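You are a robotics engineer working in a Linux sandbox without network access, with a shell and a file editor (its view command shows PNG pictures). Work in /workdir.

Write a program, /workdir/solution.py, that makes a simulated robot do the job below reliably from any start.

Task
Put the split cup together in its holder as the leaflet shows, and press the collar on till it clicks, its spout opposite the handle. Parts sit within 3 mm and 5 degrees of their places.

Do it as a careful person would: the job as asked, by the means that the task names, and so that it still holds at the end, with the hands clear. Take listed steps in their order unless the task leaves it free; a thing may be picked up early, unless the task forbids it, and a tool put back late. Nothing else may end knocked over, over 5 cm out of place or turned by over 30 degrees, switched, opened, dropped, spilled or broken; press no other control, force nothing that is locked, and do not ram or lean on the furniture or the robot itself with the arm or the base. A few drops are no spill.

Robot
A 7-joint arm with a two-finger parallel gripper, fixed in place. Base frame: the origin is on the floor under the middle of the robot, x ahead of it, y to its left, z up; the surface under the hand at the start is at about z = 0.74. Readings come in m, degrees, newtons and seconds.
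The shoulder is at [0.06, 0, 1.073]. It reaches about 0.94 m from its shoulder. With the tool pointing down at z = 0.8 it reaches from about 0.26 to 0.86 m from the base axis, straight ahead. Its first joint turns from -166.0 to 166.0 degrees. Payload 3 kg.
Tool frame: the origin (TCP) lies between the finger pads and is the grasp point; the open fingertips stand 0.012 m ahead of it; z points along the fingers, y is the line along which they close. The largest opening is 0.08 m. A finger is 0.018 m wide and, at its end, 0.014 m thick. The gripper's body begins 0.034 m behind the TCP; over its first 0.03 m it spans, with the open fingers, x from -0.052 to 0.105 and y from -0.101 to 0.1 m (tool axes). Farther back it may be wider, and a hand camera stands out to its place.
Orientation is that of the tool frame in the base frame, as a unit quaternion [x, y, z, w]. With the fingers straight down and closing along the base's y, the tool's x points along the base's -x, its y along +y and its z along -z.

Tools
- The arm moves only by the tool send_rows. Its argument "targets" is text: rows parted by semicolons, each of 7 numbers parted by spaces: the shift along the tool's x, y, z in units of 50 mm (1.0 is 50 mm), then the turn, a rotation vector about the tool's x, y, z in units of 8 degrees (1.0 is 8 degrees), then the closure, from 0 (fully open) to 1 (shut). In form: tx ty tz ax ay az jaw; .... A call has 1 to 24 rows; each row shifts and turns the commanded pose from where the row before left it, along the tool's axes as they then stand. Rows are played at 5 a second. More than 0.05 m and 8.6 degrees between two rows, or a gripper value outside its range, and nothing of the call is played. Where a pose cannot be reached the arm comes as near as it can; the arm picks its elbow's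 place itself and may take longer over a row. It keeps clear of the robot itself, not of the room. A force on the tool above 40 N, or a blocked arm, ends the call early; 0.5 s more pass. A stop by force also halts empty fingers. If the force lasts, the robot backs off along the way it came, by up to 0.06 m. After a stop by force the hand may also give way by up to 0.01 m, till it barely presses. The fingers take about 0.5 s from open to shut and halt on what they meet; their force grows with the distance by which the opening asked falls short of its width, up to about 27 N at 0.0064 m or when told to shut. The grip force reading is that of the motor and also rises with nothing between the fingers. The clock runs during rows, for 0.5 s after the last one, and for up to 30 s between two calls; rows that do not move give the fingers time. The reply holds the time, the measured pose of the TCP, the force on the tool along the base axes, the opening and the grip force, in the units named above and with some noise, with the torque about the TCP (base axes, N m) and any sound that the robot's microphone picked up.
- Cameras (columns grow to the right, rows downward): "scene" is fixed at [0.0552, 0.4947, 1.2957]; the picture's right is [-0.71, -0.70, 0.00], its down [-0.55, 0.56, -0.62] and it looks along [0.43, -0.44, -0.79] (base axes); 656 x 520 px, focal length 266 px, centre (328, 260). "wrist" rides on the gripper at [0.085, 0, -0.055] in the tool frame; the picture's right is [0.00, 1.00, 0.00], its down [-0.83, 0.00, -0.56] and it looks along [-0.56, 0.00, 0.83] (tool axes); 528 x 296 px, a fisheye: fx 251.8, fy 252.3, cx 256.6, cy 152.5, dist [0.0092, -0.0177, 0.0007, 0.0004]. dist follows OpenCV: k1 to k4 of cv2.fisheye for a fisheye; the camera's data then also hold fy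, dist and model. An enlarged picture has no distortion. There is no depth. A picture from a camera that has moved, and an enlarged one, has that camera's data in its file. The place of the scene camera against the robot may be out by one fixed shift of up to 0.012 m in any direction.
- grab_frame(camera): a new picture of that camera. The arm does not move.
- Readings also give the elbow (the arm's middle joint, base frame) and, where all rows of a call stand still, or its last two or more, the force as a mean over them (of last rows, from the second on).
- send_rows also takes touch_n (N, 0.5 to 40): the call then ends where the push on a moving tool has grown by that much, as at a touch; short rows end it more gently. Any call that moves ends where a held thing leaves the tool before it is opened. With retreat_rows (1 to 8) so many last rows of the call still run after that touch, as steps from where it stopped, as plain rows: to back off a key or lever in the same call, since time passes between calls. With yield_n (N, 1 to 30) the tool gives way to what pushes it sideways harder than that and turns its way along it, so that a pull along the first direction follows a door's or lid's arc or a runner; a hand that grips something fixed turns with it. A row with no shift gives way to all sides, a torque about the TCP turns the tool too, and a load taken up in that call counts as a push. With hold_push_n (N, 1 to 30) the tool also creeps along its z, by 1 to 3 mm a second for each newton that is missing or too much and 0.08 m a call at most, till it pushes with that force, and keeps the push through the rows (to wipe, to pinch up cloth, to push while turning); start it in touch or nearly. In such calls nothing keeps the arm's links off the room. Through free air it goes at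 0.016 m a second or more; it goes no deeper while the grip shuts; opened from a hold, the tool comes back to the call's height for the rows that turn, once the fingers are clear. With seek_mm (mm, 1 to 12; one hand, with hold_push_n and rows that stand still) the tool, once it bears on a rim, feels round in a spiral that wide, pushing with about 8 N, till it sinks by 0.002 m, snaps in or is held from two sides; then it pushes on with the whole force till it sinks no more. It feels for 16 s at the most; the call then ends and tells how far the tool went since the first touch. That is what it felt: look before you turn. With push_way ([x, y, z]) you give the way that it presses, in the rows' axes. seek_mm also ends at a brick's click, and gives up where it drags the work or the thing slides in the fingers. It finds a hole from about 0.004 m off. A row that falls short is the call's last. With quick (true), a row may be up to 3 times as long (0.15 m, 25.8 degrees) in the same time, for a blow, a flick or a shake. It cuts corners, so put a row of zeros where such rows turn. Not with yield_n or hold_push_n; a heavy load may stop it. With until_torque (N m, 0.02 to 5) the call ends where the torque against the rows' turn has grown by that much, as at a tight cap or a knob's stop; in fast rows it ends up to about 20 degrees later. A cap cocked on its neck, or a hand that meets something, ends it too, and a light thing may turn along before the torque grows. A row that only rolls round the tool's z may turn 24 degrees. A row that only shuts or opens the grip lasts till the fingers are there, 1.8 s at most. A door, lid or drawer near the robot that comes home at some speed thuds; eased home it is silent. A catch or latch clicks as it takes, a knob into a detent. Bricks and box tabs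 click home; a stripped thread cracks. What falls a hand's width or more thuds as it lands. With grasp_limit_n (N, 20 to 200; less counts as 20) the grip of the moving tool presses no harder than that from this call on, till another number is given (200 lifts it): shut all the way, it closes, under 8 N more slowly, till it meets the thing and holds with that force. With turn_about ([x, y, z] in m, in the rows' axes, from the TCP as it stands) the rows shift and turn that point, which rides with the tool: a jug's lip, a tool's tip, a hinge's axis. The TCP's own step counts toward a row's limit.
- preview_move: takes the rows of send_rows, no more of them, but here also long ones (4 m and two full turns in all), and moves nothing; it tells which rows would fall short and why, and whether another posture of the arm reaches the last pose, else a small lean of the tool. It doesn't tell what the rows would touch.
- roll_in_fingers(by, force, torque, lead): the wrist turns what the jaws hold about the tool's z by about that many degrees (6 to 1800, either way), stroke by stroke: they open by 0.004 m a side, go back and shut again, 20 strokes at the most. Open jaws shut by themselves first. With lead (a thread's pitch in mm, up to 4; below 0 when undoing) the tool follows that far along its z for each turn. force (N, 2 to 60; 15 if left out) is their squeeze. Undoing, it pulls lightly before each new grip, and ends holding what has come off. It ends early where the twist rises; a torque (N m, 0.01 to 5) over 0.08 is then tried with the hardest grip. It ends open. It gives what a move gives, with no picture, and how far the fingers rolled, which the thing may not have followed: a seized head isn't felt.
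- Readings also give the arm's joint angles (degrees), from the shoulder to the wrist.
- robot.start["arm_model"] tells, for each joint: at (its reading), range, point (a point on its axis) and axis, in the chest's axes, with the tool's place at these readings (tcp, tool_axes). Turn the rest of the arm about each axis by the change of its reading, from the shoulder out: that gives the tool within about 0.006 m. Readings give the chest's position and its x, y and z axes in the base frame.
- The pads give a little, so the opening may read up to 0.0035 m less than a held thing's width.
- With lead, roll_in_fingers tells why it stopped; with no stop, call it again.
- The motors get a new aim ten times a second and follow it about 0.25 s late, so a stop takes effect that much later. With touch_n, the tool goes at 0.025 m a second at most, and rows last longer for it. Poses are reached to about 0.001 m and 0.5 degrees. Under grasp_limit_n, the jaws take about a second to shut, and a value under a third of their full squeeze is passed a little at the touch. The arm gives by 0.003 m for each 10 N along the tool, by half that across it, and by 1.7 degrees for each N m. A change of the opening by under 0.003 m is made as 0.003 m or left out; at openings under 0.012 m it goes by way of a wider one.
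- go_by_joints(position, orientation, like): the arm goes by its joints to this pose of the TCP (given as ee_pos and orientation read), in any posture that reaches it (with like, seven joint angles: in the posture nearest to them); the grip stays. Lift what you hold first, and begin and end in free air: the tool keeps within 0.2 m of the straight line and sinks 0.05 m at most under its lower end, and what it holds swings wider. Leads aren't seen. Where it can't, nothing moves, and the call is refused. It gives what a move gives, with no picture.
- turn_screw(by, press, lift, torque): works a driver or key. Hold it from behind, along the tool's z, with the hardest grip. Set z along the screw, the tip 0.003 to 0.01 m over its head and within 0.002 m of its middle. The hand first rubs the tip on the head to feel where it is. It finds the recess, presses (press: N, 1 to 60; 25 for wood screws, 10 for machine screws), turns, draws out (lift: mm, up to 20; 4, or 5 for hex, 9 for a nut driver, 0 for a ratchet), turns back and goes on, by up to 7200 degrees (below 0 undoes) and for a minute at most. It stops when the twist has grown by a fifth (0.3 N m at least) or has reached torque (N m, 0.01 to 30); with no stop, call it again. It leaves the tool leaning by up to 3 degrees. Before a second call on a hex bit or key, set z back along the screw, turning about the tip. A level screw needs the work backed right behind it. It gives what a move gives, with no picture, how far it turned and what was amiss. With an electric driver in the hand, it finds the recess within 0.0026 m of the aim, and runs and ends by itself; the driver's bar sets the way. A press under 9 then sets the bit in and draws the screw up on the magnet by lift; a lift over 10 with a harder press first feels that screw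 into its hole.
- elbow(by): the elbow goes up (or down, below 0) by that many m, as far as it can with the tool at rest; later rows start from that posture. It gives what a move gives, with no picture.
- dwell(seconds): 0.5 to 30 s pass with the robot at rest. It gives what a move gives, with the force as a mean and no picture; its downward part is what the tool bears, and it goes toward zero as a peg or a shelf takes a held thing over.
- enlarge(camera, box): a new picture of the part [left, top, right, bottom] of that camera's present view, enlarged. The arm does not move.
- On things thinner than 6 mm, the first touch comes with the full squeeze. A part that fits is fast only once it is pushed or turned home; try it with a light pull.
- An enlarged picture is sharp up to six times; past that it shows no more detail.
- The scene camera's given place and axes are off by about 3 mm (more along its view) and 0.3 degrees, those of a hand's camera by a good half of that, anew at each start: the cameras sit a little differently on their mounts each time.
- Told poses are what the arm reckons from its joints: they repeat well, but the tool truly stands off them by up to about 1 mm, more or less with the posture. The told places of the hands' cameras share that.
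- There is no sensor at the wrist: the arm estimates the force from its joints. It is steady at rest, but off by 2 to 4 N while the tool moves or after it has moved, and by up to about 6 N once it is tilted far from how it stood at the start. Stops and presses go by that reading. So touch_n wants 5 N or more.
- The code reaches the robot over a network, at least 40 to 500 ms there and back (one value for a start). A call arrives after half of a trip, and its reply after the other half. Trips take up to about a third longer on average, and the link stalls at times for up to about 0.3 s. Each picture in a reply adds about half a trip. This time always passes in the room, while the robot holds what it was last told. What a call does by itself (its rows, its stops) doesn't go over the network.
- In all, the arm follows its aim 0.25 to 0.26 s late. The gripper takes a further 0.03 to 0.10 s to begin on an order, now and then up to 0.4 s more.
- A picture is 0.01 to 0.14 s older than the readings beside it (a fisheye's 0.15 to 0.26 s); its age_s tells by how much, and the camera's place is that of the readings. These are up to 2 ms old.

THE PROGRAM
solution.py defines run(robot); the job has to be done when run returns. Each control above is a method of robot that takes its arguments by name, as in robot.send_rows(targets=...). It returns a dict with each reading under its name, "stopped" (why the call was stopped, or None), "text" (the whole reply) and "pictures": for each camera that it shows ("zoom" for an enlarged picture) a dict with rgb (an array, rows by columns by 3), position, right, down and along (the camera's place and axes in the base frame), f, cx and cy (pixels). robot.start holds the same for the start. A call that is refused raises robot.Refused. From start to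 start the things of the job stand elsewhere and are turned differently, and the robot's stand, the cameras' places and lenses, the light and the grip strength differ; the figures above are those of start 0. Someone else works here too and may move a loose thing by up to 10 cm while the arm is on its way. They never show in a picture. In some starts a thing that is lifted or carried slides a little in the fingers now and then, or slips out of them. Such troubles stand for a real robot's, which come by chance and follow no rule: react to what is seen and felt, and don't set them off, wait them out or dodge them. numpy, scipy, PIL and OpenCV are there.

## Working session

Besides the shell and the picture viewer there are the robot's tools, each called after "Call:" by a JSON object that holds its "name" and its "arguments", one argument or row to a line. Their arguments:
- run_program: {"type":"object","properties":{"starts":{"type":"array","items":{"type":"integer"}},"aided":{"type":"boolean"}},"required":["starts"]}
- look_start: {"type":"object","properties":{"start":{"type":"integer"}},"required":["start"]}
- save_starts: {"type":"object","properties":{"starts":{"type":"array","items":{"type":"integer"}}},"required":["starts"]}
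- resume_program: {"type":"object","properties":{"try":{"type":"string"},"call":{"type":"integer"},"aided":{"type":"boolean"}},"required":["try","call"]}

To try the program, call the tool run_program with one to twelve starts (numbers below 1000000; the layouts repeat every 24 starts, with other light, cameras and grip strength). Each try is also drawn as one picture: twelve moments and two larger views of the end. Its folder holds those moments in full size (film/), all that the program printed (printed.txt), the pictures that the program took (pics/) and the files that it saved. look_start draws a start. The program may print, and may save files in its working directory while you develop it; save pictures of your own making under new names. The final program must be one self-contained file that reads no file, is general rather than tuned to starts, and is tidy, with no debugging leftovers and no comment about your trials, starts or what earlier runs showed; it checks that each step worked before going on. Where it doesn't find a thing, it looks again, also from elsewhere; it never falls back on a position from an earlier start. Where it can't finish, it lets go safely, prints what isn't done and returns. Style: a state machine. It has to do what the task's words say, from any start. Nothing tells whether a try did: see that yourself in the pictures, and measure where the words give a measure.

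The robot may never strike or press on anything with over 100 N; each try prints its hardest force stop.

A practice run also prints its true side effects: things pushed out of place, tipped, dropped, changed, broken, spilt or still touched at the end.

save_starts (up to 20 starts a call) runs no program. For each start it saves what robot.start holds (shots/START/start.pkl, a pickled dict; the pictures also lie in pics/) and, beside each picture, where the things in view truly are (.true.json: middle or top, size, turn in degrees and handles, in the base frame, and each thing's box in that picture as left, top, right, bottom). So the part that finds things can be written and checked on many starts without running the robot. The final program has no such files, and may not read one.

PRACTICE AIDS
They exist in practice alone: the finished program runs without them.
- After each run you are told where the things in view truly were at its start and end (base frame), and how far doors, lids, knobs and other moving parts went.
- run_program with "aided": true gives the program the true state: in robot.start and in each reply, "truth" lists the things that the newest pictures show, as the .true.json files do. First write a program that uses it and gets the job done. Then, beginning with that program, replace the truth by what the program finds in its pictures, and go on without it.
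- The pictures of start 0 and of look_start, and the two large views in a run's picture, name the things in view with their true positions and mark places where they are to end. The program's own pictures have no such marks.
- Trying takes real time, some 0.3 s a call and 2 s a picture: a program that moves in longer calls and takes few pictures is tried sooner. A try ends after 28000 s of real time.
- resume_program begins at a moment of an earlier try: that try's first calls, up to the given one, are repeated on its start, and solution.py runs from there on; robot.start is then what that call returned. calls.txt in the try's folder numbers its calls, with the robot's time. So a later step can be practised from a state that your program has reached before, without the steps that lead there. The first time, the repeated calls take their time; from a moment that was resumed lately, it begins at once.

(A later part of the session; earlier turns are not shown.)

```bash
cd /workdir; ls; wc -l src/*.py; cat dev/build.sh; cat dev/tail.py; cat dev/drop.py; cat dev/sum.py
```

```text
dev
pics
runs
shots
solution.py
src
src_v1
src_v2
start0
tmp
  143 src/a_geometry.py
  199 src/b_view.py
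  152 src/c_find.py
  168 src/d_arm.py
  226 src/e_parts.py
  563 src/f_job.py
 1451 total
#!/bin/sh
# dev/build.sh [final]
cd /workdir; cat src/*.py > solution.py
[ "$1" = final ] || cat dev/tail.py >> solution.py
python3 -c "import solution" && rm -rf __pycache__; wc -l solution.py


# ======== dev logging (not part of the final program)
import io as _io, contextlib as _cl, pickle as _pk, traceback as _tb
_LOG=[]; _ST=dict(state='',job=None,t=0,truth=None,n=0)
np.set_printoptions(precision=2,suppress=True,linewidth=200)
def _r(x,k=2): return np.round(np.asarray(x,float),k).tolist()
class _Robot:
    def __init__(s,r): s.r=r; s.start=r.start; s.Refused=r.Refused
    def __getattr__(s,name):
        def call(**k):
            try: rep=getattr(s.r,name)(**k)
            except s.Refused as e: print('   REFUSED',name,e); raise
            _ST['n']+=1; _ST['t']=rep.get('time',_ST['t']); _ST['rep']=rep if 'ee_pos' in rep else _ST.get('rep')
            if rep.get('heard'): print('   HEARD',rep['heard'],rep.get('contact_force'))
            if rep.get('stopped') and 'as much as was asked' not in rep['stopped']: print('   STOP',rep['stopped'],rep['ee_pos'],rep['contact_force'])
            if name in('grab_frame','enlarge'):
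                j=_ST['job']; a=j.arm; _ST['truth']=rep.get('truth')
                _LOG.append(dict(n=_ST['n'],cam=k['camera'] if name=='grab_frame' else 'zoom',tag=_ST['state'],p=a.tool[:3,3].copy(),R=a.tool[:3,:3].copy(),width=a.width,truth=rep.get('truth'),time=_ST['t'],mount=a.mount.copy(),white=a.white.copy(),cup=j.cup,hold=j.hold))
            return rep
        return call
def _wrap_state(name):
    f=getattr(Job,name)
    def g(self):
        _ST['state']=name+' '+(self.part.name if self.todo else ''); print('%s #%d t%.0f'%(_ST['state'],_ST['n'],_ST['t']))
        r=f(self)
        if name in('gauge','inspect') and self.cup is not None: print('   cup',_r(self.cup[:2,3]*1000,1),_r(bearing(self.cup[:3,0])),'mount',_r((self.arm.mount-CAMERA_MOUNT)*1000,1))
        if name=='size_up' and self.plan: print('   plan',_r(self.plan.grip.pose[:3,3]*1000,0),'w',self.plan.grip.width,'tilt',_r(angle_between(-UP,self.plan.tool[:3,2]),0),'goal',_r(self.plan.goal[:3,3]*1000,0))
        if name in('find','approach','search') and self.sighting and not (name=='find' and r==self.search): print('   sight',"t%.0f n%.0f"%(angle_between(UP,self.sighting.pose[:3,2]),angle_between(UP,self.sighting.pose[:3,1])),_r(self.sighting.middle*1000,0),_r(bearing(self.sighting.pose[:3,0]),0),_r(self.sighting.score))
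        if name=='approach' and self.plan: print('   grip',_r(self.plan.grip.pose[:3,3]*1000,0),_r(bearing(-self.plan.grip.pose[:3,0]),0),'lean',_r(angle_between(-UP,self.plan.tool[:3,2]),1))
        if name in('pinch','lift','align') and self.hold is not None: print('   hold',_r(change_between(inverse(self.plan.grip.pose),self.hold),1),'w',self.arm.width,'sup',_r(_ST.get('sup',0)),'ov',_r(self.part.overlap(self.hold)*1000,1))
        return r
    g.__name__=name; setattr(Job,name,g)
for _n in 'get_ready survey gauge inspect find approach grasp lift put_back align insert push_home press recover give_up finish pinch back_off size_up drag set_down scoop search salvage stand_up'.split():
    if hasattr(Job,_n): _wrap_state(_n)
_fit=fit
def fit(*a,**k):
    r=_fit(*a,**k)
    if a[2] is not None: _ST.setdefault('sups',[]).append(r[1]); _ST['sup']=max(_ST['sups'])
    return r
_look=Arm.look
def _look2(self,*a,**k):
    _ST['sups']=[]; return _look(self,*a,**k)
Arm.look=_look2
_go=Arm.go
def _go2(self,target,*a,**k):
    r=_go(self,target,*a,**k); j=_ST['job']; d=change_between(within_reach(target),self.tool)
    if _ST['state'].startswith('insert') and j.hold is not None and k.get('touch'):
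        m=place(inverse(j.cup@j.part.seat)@self.tool@j.hold,j.part.mouth)-j.part.mouth-j.part.travel*UP
        print('   mouth',_r(m*1000,1),'touch' if r else '',_r(change_between(j.cup@j.part.seat,self.tool@j.hold)[3:],1))
    elif r: print('   touch',_r(d[:3],1),_ST['rep']['contact_force'])
    elif not k.get('pressing') and length(d[:3])>3: print('   OFF',_r(d,1),_ST['rep']['joint angles'])
    return r
Arm.go=_go2
def run(robot):
    b=_io.StringIO()
    try:
        with _cl.redirect_stdout(b):
            _ST['job']=j=Job(_Robot(robot)); j.run(); print('END t%.0f calls %d'%(_ST['t'],_ST['n']))
    except Exception: b.write(_tb.format_exc())
    finally: open('out.txt','w').write(b.getvalue()); _pk.dump(_LOG,open('log.pkl','wb')); print(*b.getvalue().splitlines()[-2:])
# practice harness: lets one part go in mid-carry. DROP=(names, stop afterwards)
_rows=Arm.rows; _D={}
def _rows2(self,poses):
    t=_rows(self,poses); j=_ST['job']
    if 'rng' not in _D:
        _D['rng']=g=np.random.default_rng(int(abs(self.first_tool[:3,3]).sum()*1e4)); _D['k']=DROP[0][g.integers(len(DROP[0]))]; _D['f']=g.uniform(*DROP[2])
    if _ST['state'].startswith('align') and len(j.done)==_D['k'] and 'done' not in _D and len(poses)>3:
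        R=[r.split() for r in t.split('; ')]; k=int(_D['f']*len(R)); _D['done']=1
        for r in R[k:]: r[6]='%.3f'%(1-(j.plan.grip.width+.004)/.08)
        t='; '.join(' '.join(r) for r in R); print('   OFF DROP',j.part.name,k,len(R))
    return t
Arm.rows=_rows2
if DROP[1]:
    _find=Job.find
    def _find2(self):
        if 'done' not in _D: return _find(self)
        _ST['state']='dropped'
        for b,l in [(0,.17),(0,-.17),(0,0)]: self.overlook(self.cup[:3,3],b,l); self.arm.look()
        self.arm.look([box((-220,220),(-170,170),(-68,))],pose(self.cup[:3,3],turn(z=azimuth(self.cup[:3,3])+90)))
    Job.find=_find2
import sys,glob,re,collections
# python3 dev/sum.py 017 : anomalies of each run of a batch
for run in sorted(glob.glob('/workdir/runs/%s_*'%sys.argv[1]),key=lambda r:int(r.split('start')[-1])):
    try: L=open(run+'/out.txt').read().splitlines()
    except OSError: print(run,'no out'); continue
    seq=collections.OrderedDict(); notes=[]; state=''; part=''; lows=[]
    for l in L:
        m=re.match(r'(\w+) (.*)#(\d+) t',l)
        if m:
            state,part,n=m.group(1),m.group(2).strip(),m.group(3)
            seq.setdefault(part,[]).append(state); continue
        s=l.strip(); tag='%s/%s#%s '%(part[:3],state,n)
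        if (s.startswith(('STOP','OFF','REFUSED')) and state!='drag') or (s.startswith('HEARD') and 'snap' not in s) or (s.startswith('touch') and state not in('press','put_back','push_home','drag','set_down','stand_up')): notes.append(tag+s[:70])
        if s.startswith('hold'):
            v=eval(s[5:s.index(']')+1]); sup=float(s.split('sup')[1].split()[0])
            if v[2]<-2.5 and not (notes and 'slid' in notes[-1] and abs(float(notes[-1].split()[-1])-v[2])<1.5 and part[:3]==notes[-1][:3]): notes.append(tag+'slid %.1f'%v[2])
            if sup<.55: notes.append(tag+'sup %.2f'%sup)
        if s.startswith('mouth') and 'touch' in s:
            v=eval(s[6:s.index(']')+1])
            if -v[2]<{'h':30,'c':4}.get(part[0],12): notes.append(tag+'jam %s'%v)
    ab=dict(find='f',approach='a',grasp='g',lift='l',align='A',insert='I',inspect='.',put_back='B',push_home='H',press='P',recover='R',give_up='X',survey='s',get_ready='',gauge='G',finish='',pinch='',back_off='b',size_up='Z',drag='D',set_down='S',scoop='C',search='?',salvage='V',stand_up='U')
    norm={'lon':'sG.faglAI.','med':'faglAI.'*2,'sho':'faglAI.'*2,'han':'faglAI.','col':'faglAI.P.','':''}
    odd=['%s:%s'%(p[:3],q) for p,q in((p,''.join(ab.get(x,'?') for x in q)) for p,q in seq.items()) if q!=norm[p[:3]]]
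    print(run.split('start')[-1],'OK' if any(l.startswith('Done') for l in L) else 'FAIL '+L[-2][:80],L[-1][4:9],*odd,*['| '+n for n in notes[:int(sys.argv[2]) if len(sys.argv)>2 else 8]])
```

```bash
cd /workdir; cat src/a_geometry.py src/b_view.py
```

```text
"""Put the split cup together: five dividers, the handle, and the collar pressed on till it clicks.

Parts are found by fitting their outlines to pictures of the wrist camera. A state machine (Job)
takes each part through finding, grasping, checking the hold, fitting and checking the result.
Lengths are in metres and angles in degrees; part drawings are written in millimetres.
"""
import copy
import itertools
from collections import Counter
from contextlib import suppress
from dataclasses import dataclass, replace

import cv2
import numpy as np
from scipy.ndimage import map_coordinates
from scipy.spatial.transform import Rotation

MM = 0.001
UP = np.array([0.0, 0.0, 1.0])


# ---------------------------------------------------------------- poses (4 x 4 matrices)

def pose(position=(0, 0, 0), rotation=np.eye(3)):
    matrix = np.eye(4)
    matrix[:3, :3], matrix[:3, 3] = rotation, position
    return matrix


def turn(x=0.0, y=0.0, z=0.0):
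    """The rotation matrix of a rotation vector."""
    return Rotation.from_rotvec([x, y, z], degrees=True).as_matrix()


def rotation_vector(rotation):
    return Rotation.from_matrix(rotation).as_rotvec(degrees=True)


def inverse(frame):
    return np.linalg.inv(frame)


def place(frame, points):
    """Points given in a frame, in the frame's parent."""
    return np.asarray(points) @ frame[:3, :3].T + frame[:3, 3]


def shifted(frame, by):
    return pose(frame[:3, 3] + by, frame[:3, :3])


def spun(frame, yaw):
    """A frame turned about its own z."""
    return frame @ pose(rotation=turn(z=yaw))


def turned_about(frame, rotation, pivot):
    return pose(pivot + rotation @ (frame[:3, 3] - pivot), rotation @ frame[:3, :3])


def moved(frame, change):
    """A frame shifted (mm) and turned along and about its own axes."""
    return frame @ pose(change[:3] * MM, turn(*change[3:]))


def change_between(before, after):
    step = inverse(before) @ after
    return np.r_[step[:3, 3] / MM, Rotation.from_matrix(step[:3, :3]).as_rotvec(degrees=True)]


def heading(yaw):
    return np.array([np.cos(np.radians(yaw)), np.sin(np.radians(yaw)), 0.0])


def bearing(vector):
    return float(np.degrees(np.arctan2(vector[1], vector[0])))


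def wrap(angle, middle=0.0, period=360.0):
    return (angle - middle + period / 2) % period - period / 2 + middle


def length(vector):
    return float(np.linalg.norm(vector))


def angle_between(a, b):
    return float(np.degrees(np.arctan2(length(np.cross(a, b)), np.dot(a, b))))


# ---------------------------------------------------------------- shapes (lists of convex solids)

def box(xs, ys, zs, bevel=0.0):
    """The corners of a box, its edges cut back by a bevel."""
    corners = np.array(list(itertools.product(xs, ys, zs)), float)
    if bevel:
        inward = np.sign(corners.mean(0) - corners) * bevel
        corners = np.vstack([corners + inward * keep for keep in 1 - np.eye(3)])
    return corners * MM


def ring(radii, zs, first=0.0, last=360.0, step=7.5):
    """A ring, or an arc of one, as a row of wedges."""
    angles = np.radians(np.linspace(first, last, round((last - first) / step) + 1))
    return [np.array([(r * np.cos(a), r * np.sin(a), z) for a in pair for r in radii for z in zs]) * MM
            for pair in zip(angles, angles[1:])]


def both_sides(solid):
    return [solid, solid * (1, -1, 1)]


def prism(outline, zs):
    return np.array([(x, y, z) for x, y in outline for z in zs]) * MM


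def divider_shape(size):
    """A plate whose two lower corners are cut off."""
    half = size / 2
    return [np.vstack([box((-half, half), (-1.5, 1.5), (3, 58)), box((3 - half, half - 3), (-1.5, 1.5), (0,))])]


# A part's frame lies in the middle of its foot; x runs the way that the cup's x does when it is fitted.
HANDLE_SHAPE = [box((-23, -19.5), (-8, 8), (0, 32), 0.45), box((-20.5, -10.5), (-3.9, 3.9), (2, 32), 0.4),
                box((-12, 22.5), (-6.8, 6.8), (21.3, 32), 1.15), box((13, 22.5), (-6.8, 6.8), (0.3, 30), 1.15)]
COLLAR_SHAPE = (ring((53.75, 56.75), (0, 23.7), -157.5, 157.5) + ring((53.75, 56.75), (0, 11.5), 157.5, 202.5)
                + ring((46, 55), (7.9, 11.5)) + [box((55, 64), (-11.4, 11.4), (0, 11.5), 0.5)]
                + both_sides(prism([(-50.3, 21.2), (-51.7, 23.6), (-71, 8.2), (-72.4, 10.6)], (8, 23.7)))
                + [prism([(-50.3, 21.2), (-50.3, -21.2), (-71.9, 9), (-71.9, -9)], (9, 11.5))])

# The cup's frame lies in the middle of its rim, x toward the handle's slot.
CUP_BODY = [np.vstack(ring((53,), (-50, 0)))]
CUP_RIM = [np.vstack(pair) for pair in zip(ring((50, 52.2), (0,), step=5), ring((53.15,), (-1,), step=5))]
SLOT_BLOCK = [box((52, 61), (-11.5, 11.5), (-44.5, -8.5))]
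SLOT_FACES = (both_sides(box((53.5, 61), (8.55, 11.5), (-8.5,))) + both_sides(box((58.25, 61), (4.55, 8.55), (-8.5,)))
              + both_sides(box((61,), (4.55, 11.5), (-44.5, -8.5))) + [box((61,), (-11.5, 11.5), (-44.5, -41.5))])


def finger_shape(opening):
    """Both fingers, in the tool's frame."""
    gap = opening / 2 / MM
    link = np.array([(x, gap + y, z) for x in (-10, 10) for y, z in ((8, -8), (15, -8), (17, -34), (32, -34))])
    return both_sides(box((-9, 9), (gap, gap + 14), (-9, 10))) + both_sides(link * MM)


# ---------------------------------------------------------------- pictures

# Colours as (hue, its tolerance, least saturation, most saturation), with the white put right.
PURPLE, RED = (275, 45, 0.22, 2), (12, 12, 0.62, 2)
YELLOW, TEAL = (50, 14, 0.58, 2), (172, 28, 0.18, 2)
BROWN, GREY = (24, 6, 0.35, 0.65), (0, 360, -1, 0.16)
BARE_WOOD = (38, 6.5, 0.2, 0.5)


class View:
    """A picture and its camera, with the colour cast (white) taken out."""

    def __init__(self, picture, white, origin=None):
        self.rgb = cv2.GaussianBlur((picture["rgb"] / white).astype(np.float32), (0, 0), 0.7)
        self.hsv = cv2.cvtColor(self.rgb / 255, cv2.COLOR_RGB2HSV)
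        self.size = self.rgb.shape[:2]
        self.hidden = np.zeros(self.size, bool)
        self.origin = np.asarray(picture["position"] if origin is None else origin, float)
        self.axes = np.array([picture["right"], picture["down"], picture["along"]], float)
        self.focal = np.array([picture["f"], picture.get("fy", picture["f"])], float)
        self.centre = np.array([picture["cx"], picture["cy"]], float) - 0.5
        self.fisheye = picture["dist"] if picture.get("model") == "fisheye" else None
        self.maps = {}

    def likeness(self, colour):
        """How much each pixel has this colour, from 0 to 1."""
        if colour not in self.maps:
            hue, tolerance, least, most = colour
            h, s, v = np.moveaxis(self.hsv, -1, 0)
            margins = [(tolerance - abs(wrap(h - hue))) / 4, (s - least) / 0.08, (most - s) / 0.08, (v - 0.07) / 0.04]
            self.maps[colour] = np.clip(np.min(margins, 0) + 0.5, 0, 1)
        return self.maps[colour]

    def radius(self, angle):
        """How far from the centre, in focal lengths, a ray at this angle to the axis falls."""
        if self.fisheye is None:
            return np.tan(np.minimum(angle, 1.5))
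        return angle * np.polyval([*self.fisheye[::-1], 1.0], angle ** 2)

    def project(self, points):
        local = (np.asarray(points) - self.origin) @ self.axes.T
        aside = np.linalg.norm(local[..., :2], axis=-1, keepdims=True) + 1e-12
        angle = np.minimum(np.arctan2(aside, local[..., 2:]), 1.6)
        return self.centre + self.focal * self.radius(angle) * local[..., :2] / aside

    def on_level(self, pixel, z):
        """The point at height z that a pixel shows, or None if it looks past that level."""
        aside = (np.asarray(pixel, float) - self.centre) / self.focal + 1e-9
        angles = np.linspace(0, 1.45, 600)
        angle = np.interp(length(aside), self.radius(angles), angles)
        ray = np.r_[np.sin(angle) * aside / length(aside), np.cos(angle)] @ self.axes
        return self.origin + ray * (z - self.origin[2]) / ray[2] if ray[2] < -0.2 else None

    def scale(self, point):
        """Pixels to the metre at a point."""
        return self.focal[0] / length(point - self.origin)

    def shows(self, pixels):
        within = ((pixels >= 2) & (pixels <= np.array(self.size[::-1]) - 3)).all(-1)
        return within & (sample(self.hidden.view(np.uint8), pixels) < 0.5)

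    def draw(self, solids, frame):
        """The mask that solids cover, and the hull of each as (corner numbers, pixels)."""
        mask, hulls = np.zeros(self.size, np.uint8), []
        pixels = self.project(place(frame, np.vstack(solids))).astype(np.float32)
        for corners in np.split(pixels, np.cumsum([len(solid) for solid in solids])[:-1]):
            order = cv2.convexHull(corners, returnPoints=False)[:, 0]
            cv2.fillConvexPoly(mask, np.rint(corners[order] * 16).astype(np.int32), 1, shift=4)
            hulls.append((order, corners[order]))
        return mask, hulls

    def without(self, solids, frame):
        """The same view with what these solids cover left out of all measuring."""
        view = copy.copy(self)
        view.hidden = self.hidden | (grown(self.draw(solids, frame)[0], 4) > 0)
        return view

    def share(self, colour, mask):
        """How much of a mask has this colour."""
        return float(self.likeness(colour)[mask > 0].mean()) if mask.any() else 0.0

    def outline(self, solids, frame):
        """Points on the visible outline of solids, in their own frame, and its outward normals."""
        mask, hulls = self.draw(solids, frame)
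        ends = np.vstack([np.stack([solid[order], solid[np.roll(order, -1)]], 1)
                          for solid, (order, _) in zip(solids, hulls)])
        runs = np.vstack([np.roll(corners, -1, 0) - corners for _, corners in hulls])
        spans = np.linalg.norm(runs, axis=1) + 1e-9
        counts = np.clip(np.rint(spans / 3), 0, 60).astype(int)
        edge = np.repeat(np.arange(len(counts)), counts)
        share = (np.arange(len(edge)) - np.repeat(np.cumsum(counts) - counts, counts) + 0.5) / counts[edge]
        points = ends[edge, 0] + share[:, None] * (ends[edge, 1] - ends[edge, 0])
        normals = (runs[:, ::-1] * (1, -1) / spans[:, None])[edge]
        pixels = self.project(place(frame, points))
        keep = self.shows(pixels) & (sample(mask, pixels + 2.2 * normals) < 0.3)
        return points[keep], normals[keep]

    def edges(self, pixels, normals, colour, reach):
        """Where along each normal the thing ends, and how clearly. With no colour: where it gets darker."""
        steps = np.arange(-reach - 3, reach + 4)
        line = pixels[:, None] + steps[:, None] * normals[:, None]
        rgb = sample(self.rgb, line)
        slope = np.linalg.norm(rgb[:, 2:] - rgb[:, :-2], axis=-1)
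        if colour is None:
            level = np.log(rgb.sum(-1) + 30)
            drop = (level[:, 2:-4] - level[:, 4:-2]) * 6
        else:
            level = sample(self.likeness(colour), line)
            drop = np.maximum(level[:, :-6], level[:, 1:-5]) - np.minimum(level[:, 5:-1], level[:, 6:])
        peak = (slope[:, 2:-2] >= slope[:, 1:-3]) & (slope[:, 2:-2] >= slope[:, 3:-1])
        clear = np.clip(drop, 0, 1) * peak * slope[:, 2:-2] / (slope[:, 2:-2] + 12) * self.shows(line[:, 3:-3])
        best = np.argmax(clear * np.exp(-0.5 * (steps[3:-3] / reach) ** 2), 1)
        rows = np.arange(len(best))
        before, at, after = (slope[rows, best + k] for k in (1, 2, 3))
        between = np.clip((after - before) / (2 * np.maximum(2 * at - before - after, 1e-6)), -0.5, 0.5)
        return steps[3:-3][best] + between, clear[rows, best]


def sample(image, pixels):
    """Values of a picture at pixels given as (..., 2), between the pixels' centres too."""
    if image.ndim == 3:
        return np.stack([sample(image[..., channel], pixels) for channel in range(3)], -1)
    return map_coordinates(image, [pixels[..., 1], pixels[..., 0]], np.float32, order=1, mode="nearest")


def grown(mask, by):
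    return cv2.dilate(mask, cv2.getStructuringElement(cv2.MORPH_ELLIPSE, (2 * by + 1, 2 * by + 1)))


def white_of(picture):
    """The colour cast of a picture, from its bright and nearly grey pixels."""
    rgb = cv2.blur(picture["rgb"].astype(np.float32), (5, 5)).reshape(-1, 3)
    rgb = rgb[(rgb.min(1) > 80) & (rgb.max(1) < 250)]
    white = np.ones(3)
    for limit in (0.26, 0.18, 0.12):
        even = rgb / white
        pale = rgb[even.min(1) > (1 - limit) * even.max(1)]
        if len(pale) > 200:
            white = np.median(pale / pale.mean(1, keepdims=True), 0)
    return white


# ---------------------------------------------------------------- fitting shapes to pictures

def fit(views, solids, colour, guess, spread, reach=4.0):
    """Moves a guessed pose till the solids' outline lies on edges of the pictures.

    The spread tells how far the guess may be off along (mm) and about its own axes, the reach how
    far (mm) to look for edges at first. Gives the pose and the share of the outline that was found.
    """
    change, spread, support = np.zeros(6), np.asarray(spread, float), 0.0
    for stage in (1, 1, 0.6, 0.35, 0.2, 0):
        frame, marks = moved(guess, change), []
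        for view in views:
            points, normals = view.outline(solids, frame)
            pixels = view.project(place(frame, points))
            span = int(np.clip(reach * MM * stage * view.scale(frame[:3, 3]), 3, 40))
            offsets, clear = view.edges(pixels, normals, colour, span)
            # A long straight edge counts for little more than a short one.
            shares = 1 / ((normals @ normals.T > 0.97).sum(1) + 8)
            marks.append((view, points, normals, (pixels * normals).sum(1) + offsets, clear, shares, 0 * shares + span))
        targets, clear, shares, spans = (np.concatenate([mark[k] for mark in marks]) for k in (3, 4, 5, 6))
        if len(targets) < 12:
            return guess, 0.0

        def misses(trial):
            return targets - np.concatenate([(view.project(place(moved(guess, trial), points)) * normals).sum(1)
                                             for view, points, normals, *_ in marks])

        miss = misses(change)
        slopes = np.stack([(miss - misses(change + 0.05 * axis)) / 0.05 for axis in np.eye(6)], 1)
        step = np.zeros(6)
        for softness in (1, 0.6, 0.35, 0.35):
            weights = 25 * shares * clear / (1 + ((miss - slopes @ step) / (softness * spans)) ** 2) ** 2
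            weighted = slopes.T * weights
            step = np.linalg.solve(weighted @ slopes + np.diag(spread ** -2), weighted @ miss - change / spread ** 2)
        change += step
        support = float(np.average((clear > 0.15) & (abs(miss - slopes @ step) < 1.5), weights=shares))
    return moved(guess, change), support


def best_fit(view, solids, colour, guesses, spread, reach=3.0):
    """The best of the fits that begin at several guesses."""
    return max((fit([view], solids, colour, guess, spread, reach) for guess in guesses), key=lambda trial: trial[1])


def stencil(view, solids, frame):
    """Weights that add up to 1 over the solids and to -1 over a band around them."""
    mask = view.draw(solids, frame)[0]
    band = grown(mask, int(np.clip(3 * MM * view.scale(frame[:3, 3]), 2, 12))) - mask
    mask, band = mask * ~view.hidden, band * ~view.hidden
    return (mask / max(mask.sum(), 1) - band / max(band.sum(), 1)).astype(np.float32)


def agreement(view, solids, colour, frame):
    """1 where the colour fills the solids' outline and no more, 0 where it has nothing to do with it."""
    return float((stencil(view, solids, frame) * view.likeness(colour)).sum())
```

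```bash
cd /workdir; cat src/c_find.py src/d_arm.py
```

```text
# ---------------------------------------------------------------- finding the cup

TABLE_Z = 0.74
RIM_Z = TABLE_Z + 0.068
HOLDER_Z = TABLE_Z + 0.018
BLOCK_Z = TABLE_Z + 0.022


def spot_cup(view):
    """The middle of a grey disc of the cup's size in a brown holder, or None."""
    cell = 0.004
    xs, ys = np.meshgrid(np.arange(-0.9, 1.0, cell), np.arange(-0.95, 0.95, cell))
    radii = np.hypot(*np.meshgrid(*[np.arange(-18, 19) * cell] * 2))
    disc, band = radii < 0.050, (radii > 0.057) & (radii < 0.067)

    def mean_over(area, colour, z):
        pixels = view.project(np.dstack([xs, ys, np.full_like(xs, z)]))
        level = sample(view.likeness(colour), pixels) * view.shows(pixels)
        return cv2.filter2D(level, -1, area / area.sum())

    rim = mean_over(disc, GREY, RIM_Z) - mean_over(band, GREY, RIM_Z)
    score = rim * np.minimum(mean_over(band, BROWN, HOLDER_Z) / 0.3, 1)
    best = np.unravel_index(np.argmax(score), score.shape)
    return np.array([xs[best], ys[best], RIM_Z]) if score[best] > 0.3 else None


def fit_rim(view, cup, reach=4.0, rise=1.0):
    """The cup's pose with its place measured anew, and how much of the rim bears that out."""
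    return fit([view], CUP_RIM, None, cup, (reach, reach, rise, 0.1, 0.1, 0.01), reach)


def spot_slot(views, middle):
    """The cup's yaw, roughly: the side on which something grey stands out from its body."""
    clear = [(view, grown(view.draw(CUP_BODY, pose(middle))[0], 3) == 0) for view in views]

    def greyness(yaw):
        masks = [(view, free & (view.draw(SLOT_BLOCK, pose(middle, turn(z=yaw)))[0] > 0)) for view, free in clear]
        return sum((view.likeness(GREY)[mask] - 0.6).sum() for view, mask in masks)

    return max(range(0, 360, 3), key=greyness)


def fit_slot(view, cup, doubt):
    """The cup's pose with its yaw measured on the handle's slot, and how much of the slot bears that out."""
    guesses = [spun(cup, yaw) for yaw in range(-doubt, doubt + 1)]
    turned, support = best_fit(view, SLOT_FACES, None, guesses, (0.1, 0.05, 0.1, 0.01, 0.01, 2), 1.0)
    return pose(cup[:3, 3], turn(z=bearing(turned[:3, 0]))), support


# ---------------------------------------------------------------- finding loose parts

@dataclass(eq=False)
class Rest:
    """A way for a part to stand or lie: what shows of it, how it is turned, and the height it rests on."""
    shape: list
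    rotation: np.ndarray
    level: float
    yaws: range = range(0, 360, 10)
    spread: tuple = (5, 5, 0.6, 0.3, 0.3, 8)

    def at(self, spot, yaw):
        """The part's pose when the middle of what shows of it lies over a spot."""
        rotation = turn(z=yaw) @ self.rotation
        corners = np.vstack(self.shape) @ rotation.T
        middle = rotation @ middle_of(self.shape)
        return pose([spot[0] - middle[0], spot[1] - middle[1], self.level - corners[:, 2].min()], rotation)


@dataclass
class Sighting:
    rest: Rest
    pose: np.ndarray
    score: float

    @property
    def middle(self):
        return place(self.pose, middle_of(self.rest.shape))


def middle_of(solids):
    corners = np.vstack(solids)
    return (corners.min(0) + corners.max(0)) / 2


def patches(view, colour, least_area):
    """The middles (pixels) of the patches of a colour that aren't printed on white paper."""
    coloured = np.uint8((view.likeness(colour) > 0.5) & ~view.hidden)
    count, labels, stats, middles = cv2.connectedComponentsWithStats(coloured)
    for label in range(1, count):
        spot = view.on_level(middles[label], TABLE_Z + 0.02)
        if spot is None or stats[label, cv2.CC_STAT_AREA] < least_area * view.scale(spot) ** 2:
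            continue
        mask = np.uint8(labels == label)
        around = (grown(mask, 6) > grown(mask, 3)) & ~view.hidden
        if view.share(GREY, around) < 0.6:
            yield middles[label]


def match(view, colour, rest, pixel):
    """Poses near a pixel in which a part fits the colour there, the best first."""
    height = place(rest.at((0, 0), 0), middle_of(rest.shape))[2]
    spot = view.on_level(pixel, height)
    if spot is None:
        return []
    slack = int(0.035 * view.scale(spot))
    level = np.pad(view.likeness(colour), slack)
    found = []
    for yaw in rest.yaws:
        weights = stencil(view, rest.shape, rest.at(spot, yaw))
        left, top, wide, high = cv2.boundingRect(np.uint8(weights != 0))
        if not wide:
            continue
        scores = cv2.matchTemplate(level[top:top + high + 2 * slack, left:left + wide + 2 * slack],
                                   weights[top:top + high, left:left + wide], cv2.TM_CCORR)
        _, score, _, where = cv2.minMaxLoc(scores)
        there = view.on_level(pixel + np.array(where) - slack, height)
        if there is not None:
            found.append(Sighting(rest, rest.at(there, yaw), score))
    return sorted(found, key=lambda sighting: -sighting.score)


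def tumbled_poses(views, solids, colour, spot):
    """Poses near a spot, however turned, in which solids lie within their colour in all views; the best first."""
    random = np.random.default_rng(0)
    middle = middle_of(solids)
    owners = [solids[number] for number in np.linspace(0, len(solids) - 1, 60).round().astype(int)]
    points = np.array([random.dirichlet(np.full(len(solid), 1.5 / len(solid))) @ solid for solid in owners]) - middle
    levels = [cv2.GaussianBlur(view.likeness(colour) * ~view.hidden, (0, 0), MM * view.scale(spot)) for view in views]

    def fill(guesses):
        clouds = guesses[:, None, :3] + points @ Rotation.from_rotvec(guesses[:, 3:]).as_matrix().transpose(0, 2, 1)
        inside = np.mean([sample(level, view.project(clouds)) for view, level in zip(views, levels)], 0)
        return (inside ** 2 * (clouds[..., 2] > TABLE_Z - 3 * MM)).mean(1)

    guesses = np.c_[spot + random.normal(0, 0.015, (2500, 3)), Rotation.random(2500, random).as_rotvec()]
    scores = fill(guesses)
    for stride in np.geomspace(1, 0.1, 160):
        trials = guesses + stride * random.normal(0, np.repeat([0.008, 0.25], 3), guesses.shape)
        trial_scores = fill(trials)
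        better = trial_scores > scores
        guesses[better], scores[better] = trials[better], trial_scores[better]
        keep = np.argsort(-scores)[:max(int(0.95 * len(scores)), 40)]
        guesses, scores = guesses[keep], scores[keep]
    return [pose(guess[:3], turn(*np.degrees(guess[3:]))) @ pose(-middle) for guess in guesses]


def refined(views, colour, rest, guess):
    """A sighting fitted to pictures, scored by its colour and its outline alike."""
    frame, support = fit(views, rest.shape, colour, guess, rest.spread)
    return Sighting(rest, frame, (support + np.mean([agreement(view, rest.shape, colour, frame) for view in views])) / 2)


# ---------------------------------------------------------------- the arm

SHOULDER = np.array([0.06, 0.0, 1.073])
CAMERA_MOUNT = np.array([0.085, 0.0, -0.055])
FINGERS_DOWN = np.diag([-1.0, 1.0, -1.0])
EASY_YAWS = (-97, 178)
FULL_OPENING = 0.08
FINGERTIP = 0.012


def azimuth(point):
    return bearing(point - SHOULDER)


def downward(position, yaw):
    """The tool with its fingers straight down and its camera looking along a yaw."""
    return pose(position, turn(z=yaw) @ FINGERS_DOWN)


def yaw_and_tilt(tool):
    """The tool's yaw, counted within the wrist's range, and its tilt as a rotation vector."""
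    back = -tool[:3, 2]
    axis = np.cross(UP, back)
    tilt = axis / max(length(axis), 1e-9) * angle_between(UP, back)
    return wrap(bearing(-turn(*-tilt) @ tool[:3, 0]), azimuth(tool[:3, 3]) + 45), tilt


def awkwardness(tool):
    """By how much the tool's yaw lies outside the range that the wrist takes with ease."""
    yaw = yaw_and_tilt(tool)[0] - azimuth(tool[:3, 3])
    return abs(yaw - np.clip(yaw, *EASY_YAWS))


def spare_reach(tool):
    """How far the wrist stays short of the stretched arm's length."""
    flange = tool[:3, 3] - 0.2104 * tool[:3, 2] - SHOULDER
    along = flange @ tool[:3, 2]
    return 0.7193 - np.hypot(along, length(flange - along * tool[:3, 2]) - 0.088)


def within_reach(tool, pivot=None, stroke=0.0):
    """The tool, leaned outward about a pivot just so far that the arm reaches it and a stroke beyond."""
    pivot = tool[:3, 3] if pivot is None else pivot
    for lean in np.arange(0, 40, 0.25):
        leaned = turned_about(tool, turn(*heading(azimuth(pivot) - 90) * lean), pivot)
        if spare_reach(advanced(leaned, stroke)) > 0.004:
            break
    return leaned


def advanced(tool, by):
    return shifted(tool, by * tool[:3, 2])


def at_height(tool, z):
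    return shifted(tool, (z - tool[2, 3]) * UP)


def path_between(start, target, step):
    """Poses along a straight line, with the wrist turning the way that keeps it within its range."""
    ends = np.array([np.r_[tool[:3, 3], np.hstack(yaw_and_tilt(tool))] for tool in (start, target)])
    way = ends[1] - ends[0]
    count = int(max(length(way[:3]) / step, (abs(way[3]) + length(way[4:])) / 7)) + 1
    return [turned_about(downward(row[:3], row[3]), turn(*row[4:]), row[:3])
            for row in np.linspace(*ends, count + 1)[1:]]


class Mishap(Exception):
    """A move ended early: the arm was blocked or fell short, or what it held left the fingers."""


class Arm:
    """Moves the tool to poses of the base frame, and takes pictures with the wrist camera."""

    def __init__(self, robot):
        self.robot = robot
        self.read(robot.start)
        self.aim, self.opening, self.mount = self.tool, FULL_OPENING, CAMERA_MOUNT
        self.white = white_of(robot.start["pictures"]["wrist"])
        self.first_view, self.first_tool = View(robot.start["pictures"]["wrist"], self.white), self.tool

    def read(self, reply):
        self.tool = pose(reply["ee_pos"], Rotation.from_quat(reply["orientation"]).as_matrix())
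        self.width, self.heard = reply["width"], str(reply.get("heard", ""))

    def rows(self, poses):
        steps = [change_between(before, after) for before, after in zip([self.aim, *poses], poses)]
        rows = [[*step[:3] / 50, *step[3:] / 8, 1 - self.opening / FULL_OPENING] for step in steps]
        return "; ".join(" ".join(f"{x:.5f}" for x in row) for row in rows)

    def play(self, poses, touch=None):
        """Plays a row for each pose. Tells whether a touch of the given force ended them."""
        guard = {"touch_n": touch} if touch else {}
        for first in range(0, len(poses), 24):
            batch = poses[first:first + 24]
            reply = self.robot.send_rows(targets=self.rows(batch), **guard)
            self.read(reply)
            stopped = reply["stopped"] or ("fell short" if length(change_between(batch[-1], self.tool)) > 20 else "")
            self.aim = self.tool if stopped else batch[-1]
            if "as much as was asked" in stopped:
                return True
            if stopped:
                raise Mishap(stopped)
        return False

    def go(self, target, step=0.03, touch=None, pressing=False):
        """Moves straight to a pose and stands still. Tells whether a touch ended the move."""
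        target = within_reach(target)
        touched = self.play([*path_between(self.aim, target, step), target], touch)
        if not touched and not pressing:
            # Rows are steps from the last aim, so what is known of that aim is kept true to the readings.
            miss = change_between(self.aim, self.tool)
            self.aim = moved(self.aim, miss * (0.4 if length(miss[:3]) < 1.5 else 1))
        return touched

    def draw_along(self, by, push):
        """Moves sideways and all the while presses down on what the fingertips touch."""
        poses = [shifted(self.aim, by * share) for share in np.linspace(0, 1, 24)]
        self.read(self.robot.send_rows(targets=self.rows(poses), hold_push_n=push))
        self.aim = self.tool

    def can_go(self, target):
        return "fall short" not in self.robot.preview_move(targets=self.rows([target]))["text"]

    def unwind(self):
        """Takes the posture in which the arm stands in one upright plane, if there is a way to it."""
        ahead = azimuth(self.tool[:3, 3])
        with suppress(self.robot.Refused):
            self.read(self.robot.go_by_joints(
                position=self.tool[:3, 3].tolist(), orientation=Rotation.from_matrix(self.tool[:3, :3]).as_quat().tolist(),
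                like=[ahead, -10, 0, 130, 0, 60, ahead - yaw_and_tilt(self.tool)[0]]))
            self.aim = self.tool

    def lift_elbow(self):
        """Takes the elbow as high as it goes with the tool at rest."""
        with suppress(self.robot.Refused):
            self.read(self.robot.elbow(by=0.3))

    def rise(self, z):
        if self.aim[2, 3] < z - 0.005:
            self.go(at_height(self.aim, z))

    def travel(self, target):
        """Goes to a pose by way of a height at which the hand is clear of the work."""
        self.rise(min(target[2, 3], RIM_Z + 0.08))
        self.go(target)

    def set_opening(self, opening):
        self.opening = opening
        self.play([self.aim] * 2)

    def picture(self, points=None, margin=0.0):
        """The wrist camera's whole picture, or the enlarged part of it that holds the points and a margin."""
        if points is None:
            return self.robot.grab_frame(camera="wrist")["pictures"]["wrist"]
        points = place(self.first_tool @ inverse(self.tool), points)
        pixels, border = self.first_view.project(points), margin * self.first_view.scale(points.mean(0))
        size = np.array(self.first_view.size[::-1])
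        low = np.clip(pixels.min(0) - border, 0, size - 40)
        high = np.clip(pixels.max(0) + border, low + 40, size)
        return self.robot.enlarge(camera="wrist", box=[int(x) for x in (*low, *high)])["pictures"]["zoom"]

    def look(self, solids=None, frame=None, margin=0.01):
        """A view of everything, or a close one of solids that stand at a pose."""
        picture = self.picture() if solids is None else self.picture(place(frame, np.vstack(solids)), margin)
        return View(picture, self.white, place(self.tool, self.mount)).without(finger_shape(self.width), self.tool)
```

```bash
cd /workdir; cat src/e_parts.py
```

```text
# ---------------------------------------------------------------- the parts

MISSING, ENTERED, SEATED = "missing", "entered", "seated"
HOVER_Z = RIM_Z + 0.05


@dataclass
class Grip:
    """A way to hold a part."""
    pose: np.ndarray        # of the tool, in the part's frame
    width: float            # of the part there
    opening: float          # of the fingers around it
    drawback: float = 0.0

    def squeezed(self, hold):
        """A part's pose in the tool once the fingers have centred it and laid its faces flat to their own."""
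        faces = hold @ self.pose
        twist = turn(*np.degrees(np.cross(faces[:3, 1], (0, 1, 0))))
        return shifted(turned_about(hold, twist, faces[:3, 3]), np.array([0, -faces[1, 3], 0]))


@dataclass
class Plan:
    """How a part is to be moved: where it is, the grip on it, and where it goes."""
    stand: np.ndarray
    grip: Grip
    goal: np.ndarray

    @property
    def tool(self):
        return within_reach(self.stand @ self.grip.pose)

    @property
    def hover(self):
        return downward((*self.tool[:2, 3], HOVER_Z), yaw_and_tilt(self.tool)[0])


class Part:
    """A part of the cup. Its seat is a pose in the cup's frame."""
    name: str
    colour: tuple
    shape: list
    held_shape: list        # what shows of it in its colour between the fingers
    least_area: float       # of its patch in a picture
    rest: Rest              # as it is laid out
    grips: list             # by which it can be fitted
    seat: np.ndarray
    height: float
    least_overlap: float    # with the fingers, for it to be carried on
    mouth: np.ndarray       # the point of it that enters first
    travel: float           # from entering to its seat
    least_depth: float      # before it may be let go
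    play: float             # with which it enters
    grip_spread: tuple      # of its pose: as it is gripped,
    held_spread: tuple      # as it is carried,
    slid_spread: tuple      # and after sliding in the fingers
    lookalikes: list        # turns about its middle that change its look but little
    alike = (0,)            # yaws that leave it the same
    astray = False          # whether it may lie anyhow, after a slip

    def sight(self, view, expected=None):
        """The best sighting of the part as it is laid out, or None; of two alike, the one near where it is expected."""
        def distance(sighting):
            return 0 if expected is None else length((sighting.middle - expected)[:2])

        def merit(sighting):
            return sighting.score - 4 * np.clip(distance(sighting), 0.015, 0.06)

        def best_from(seeds):
            rough = [sighting for seed in seeds for sighting in match(view, self.colour, self.rest, seed)[:3]]
            return [refined([view], self.colour, self.rest, sighting.pose)
                    for sighting in sorted(rough, key=merit)[-6:] if sighting.score > 0.2]

        found = best_from(patches(view, self.colour, self.least_area))
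        again = ([max(found, key=merit).middle] if found else []) + ([] if expected is None else [expected])
        found += best_from(map(view.project, again))
        if found and expected is not None:
            found = [refined([view], self.colour, rest, guess) for rough in (max(found, key=merit), min(found, key=distance))
                     for rest, guess in self.close_guesses(rough.pose)]
        return max(found, key=merit, default=None)

    def close_guesses(self, rough):
        """What a rough pose may turn out to be from close above."""
        return [(self.rest, rough)]

    def sight_anyhow(self, views, spot):
        """The best sighting of the part near a spot, however it lies."""
        anyhow = replace(self.rest, shape=self.shape, spread=(8, 8, 8, 15, 15, 15))

        def best_of(rest, guesses):
            return max((refined(views, self.colour, rest, guess) for guess in guesses), key=lambda found: found.score)

        found = best_of(anyhow, tumbled_poses(views, self.shape, self.colour, spot)[:24:3])
        found = best_of(anyhow, [turned_about(found.pose, found.pose[:3, :3] @ flip @ found.pose[:3, :3].T, found.middle)
                                 for flip in self.lookalikes])
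        tidy = best_of(self.rest, [self.rest.at(found.middle, bearing(found.pose[:3, 0]))])
        return tidy if tidy.score > found.score - 0.05 else found

    def rescues(self, stand, cup, spot):
        """Plans that take the part from where it has fallen to a bare spot or onto the cup, nearer to being fitted."""
        raise NotImplementedError

    def deepest(self, hold):
        """How far the part is led in while it is held."""
        return self.travel + 2 * MM

    def settled(self, hold, grip):
        """A measured hold, put right where the fingers fix it better than a picture does."""
        return hold

    def overlap(self, hold):
        """How far the fingers reach down the part."""
        return self.height - place(inverse(hold), (0, 0, FINGERTIP))[2]

    def seating(self, view, cup):
        """What a picture of the cup tells: the part is missing, has entered, or is plainly in its seat."""
        raise NotImplementedError


class Divider(Part):
    height, least_overlap = 58 * MM, 8 * MM
    mouth, travel, least_depth, play = np.zeros(3), 58 * MM, 8 * MM, 0.6 * MM
    least_area, alike = 1.2e-4, (0, 180)
    grips = [Grip(downward((0, 0, z * MM), 180), 3 * MM, 12 * MM, (z - 40) / 8) for z in (40, 48)]
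    lookalikes = [turn(), turn(y=180)]
    grip_spread, held_spread, slid_spread = (2, 1, .05, 2, .1, 1), (.05, 1, .5, 1, .05, 1), (.05, 1, 5, 1, .05, 1)

    def __init__(self, kind, colour, size, slot):
        self.name, self.colour, self.size, self.shape = f"{kind} divider", colour, size, divider_shape(size)
        self.seat = pose((0, slot * 17 * MM, -58 * MM))
        self.top = box((-size / 2, size / 2), (-1.5, 1.5), (58,))
        self.held_shape = [self.top, box((size / 2,), (-1.5, 1.5), (3, 58))]
        above_block = [box((-size / 2, size / 2), (-1.5, 1.5), (16, 58))]
        self.rest = Rest(above_block, np.eye(3), BLOCK_Z, range(0, 180, 3), (5, 5, 0.1, 1.5, 0.1, 8))

    def close_guesses(self, rough):
        return [(replace(self.rest, shape=shape), spun(rough, yaw) @ pose((x * MM, 0, 0)))
                for shape in (self.shape, self.held_shape) for yaw in self.alike for x in (0, -6, 6)]

    def rescues(self, stand, cup, spot):
        """Taken by its edges it goes flat onto the cup, jutting out; taken by its faces it is tipped onto the table."""
        half, middle = self.size / 2, pose(middle_of(self.shape))
        for face in (spun(stand, yaw) for yaw in self.alike):
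            for x, yaw, side in itertools.product((0, -20, 20), (0, 180), (45, -45)):
                grip = Grip(middle @ pose(rotation=turn(x=-90)) @ downward((x * MM, 0, 10.5 * MM), yaw), 58 * MM, 70 * MM,
                            abs(x) / 40)
                yield Plan(face, grip, cup @ pose((17 * heading(side) + 1.5 * UP) * MM, turn(z=side + 90) @ turn(x=90)))
            for (edge, reach, span), along, lean in itertools.product(
                    ((0, 29, half), (90, half, 29), (180, 29, half), (270, half, 29)), (-1, 0, 1), (-30, 0, 30)):
                tip = pose(rotation=turn(y=edge)) @ pose(np.array([along * (span - 12), 0, reach - 13]) * MM, turn(y=lean))
                grip = Grip(middle @ tip @ downward(FINGERTIP * UP, 0), 3 * MM, 13 * MM, 1 + abs(along) / 4)
                tipped = turn(x=25) @ FINGERS_DOWN @ grip.pose[:3, :3].T
                yield Plan(face, grip, Rest(self.shape, tipped, TABLE_Z).at(spot, azimuth(spot)))

    def deepest(self, hold):
        return self.height - self.overlap(hold) - 2 * MM

    def settled(self, hold, grip):
        return grip.squeezed(hold)

    def seating(self, view, cup):
        millimetre, inside = view.scale(cup[:3, 3]) * MM, view.draw(CUP_BODY, cup)[0]
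        for rise in range(0, 50, 2):
            frame = shifted(cup @ self.seat, rise * MM * UP)
            top, higher = (view.draw([self.top], shifted(frame, by * MM * UP))[0] for by in (0, 4))
            around = inside * (grown(view.draw(self.shape, frame)[0], round(1.5 * millimetre)) == 0)
            beside = view.share(self.colour, around * grown(top, round(5 * millimetre)))
            if view.share(self.colour, top) > 0.25 and beside < 0.12 and view.share(self.colour, around * higher) < 0.35:
                return ENTERED if rise else SEATED
        return MISSING


class Handle(Part):
    name, colour, least_area = "handle", PURPLE, 3e-4
    shape = held_shape = HANDLE_SHAPE
    rest = Rest(shape, np.eye(3), TABLE_Z)
    lookalikes = [turn(), turn(z=180)]
    seat = pose((77.15 * MM, 0, -41.5 * MM))
    height, least_overlap = 32 * MM, 7 * MM
    mouth, travel, least_depth, play = np.array([-21.25 * MM, 0, 0]), 33 * MM, 8 * MM, 0.3 * MM
    grips = [Grip(downward((1 * MM, 0, z * MM), yaw), 13.6 * MM, 32 * MM, (z - 20) / 10 + (180 - yaw) / 500)
             for z in (20, 28, 36) for yaw in (180, 0)]
    grip_spread, held_spread, slid_spread = (2, .5, .05, 1, .1, 1), (.1, .3, .2, .3, .1, .3), (.5, .5, 5, 1, 1, 1)

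    def rescues(self, stand, cup, spot):
        """Lying on its side it is taken by its ends, and swung over so far that it drops onto its feet."""
        for grip in self.grips:
            yield Plan(stand, grip, self.rest.at(spot, bearing(stand[:3, 0])))
        for side, yaw, way in itertools.product((1, -1), (90, -90), range(0, 360, 30)):
            ends = pose((0, side * 7 * MM, 28 * MM), turn(x=-68 * side)) @ downward((0, 0, 0), yaw)
            yield Plan(stand, Grip(ends, 45.5 * MM, 62 * MM), Rest(self.shape, turn(x=12 * side), TABLE_Z).at(spot, way))

    def seating(self, view, cup):
        guesses = [shifted(cup @ self.seat, rise * MM * UP) for rise in (0, 10, 20)]
        support = best_fit(view, self.shape[2:], self.colour, guesses, (.5, 2, 5, 1, 1, 2))[1]
        return ENTERED if support > 0.5 else MISSING


class Collar(Part):
    name, colour, least_area = "collar", PURPLE, 1e-3
    shape = held_shape = COLLAR_SHAPE
    rest = Rest(shape, np.eye(3), TABLE_Z)
    lookalikes = [turn(z=yaw) @ turn(x=flip) for yaw in range(0, 360, 20) for flip in (0, 180)]
    seat = pose((0, 0, -7.5 * MM))
    height, least_overlap = 23.7 * MM, 7.5 * MM
    mouth, travel, least_depth, play = np.zeros(3), 7.5 * MM, 4 * MM, 0.4 * MM
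    grips = [Grip(downward((55.25 * heading(angle) + 24 * UP) * MM, angle + side), 3 * MM, 16 * MM)
             for angle in range(-140, 141, 10) for side in (90, -90)]
    grip_spread, held_spread, slid_spread = (2, 2, .5, 2, 2, 2), (1, 1, 1, 1.5, 1.5, 1.5), (2, 2, 5, 3, 3, 2)

    def rescues(self, stand, cup, spot):
        return [Plan(stand, grip, self.rest.at(spot, bearing(stand[:3, 0]))) for grip in self.grips]

    def seating(self, view, cup):
        seat = cup @ self.seat
        found, support = fit([view], self.shape, self.colour, seat, (1, 1, 2, 2, 2, 3))
        miss = change_between(seat, found)
        return ENTERED if support > 0.6 and length(miss[:3]) < 3 and length(miss[3:]) < 4 else MISSING


def parts_in_order():
    """The parts in the order of the leaflet."""
    return [Divider("long", RED, 99, 0), Divider("medium", TEAL, 92, 1), Divider("medium", TEAL, 92, -1),
            Divider("short", YELLOW, 69, 2), Divider("short", YELLOW, 69, -2), Handle(), Collar()]
```

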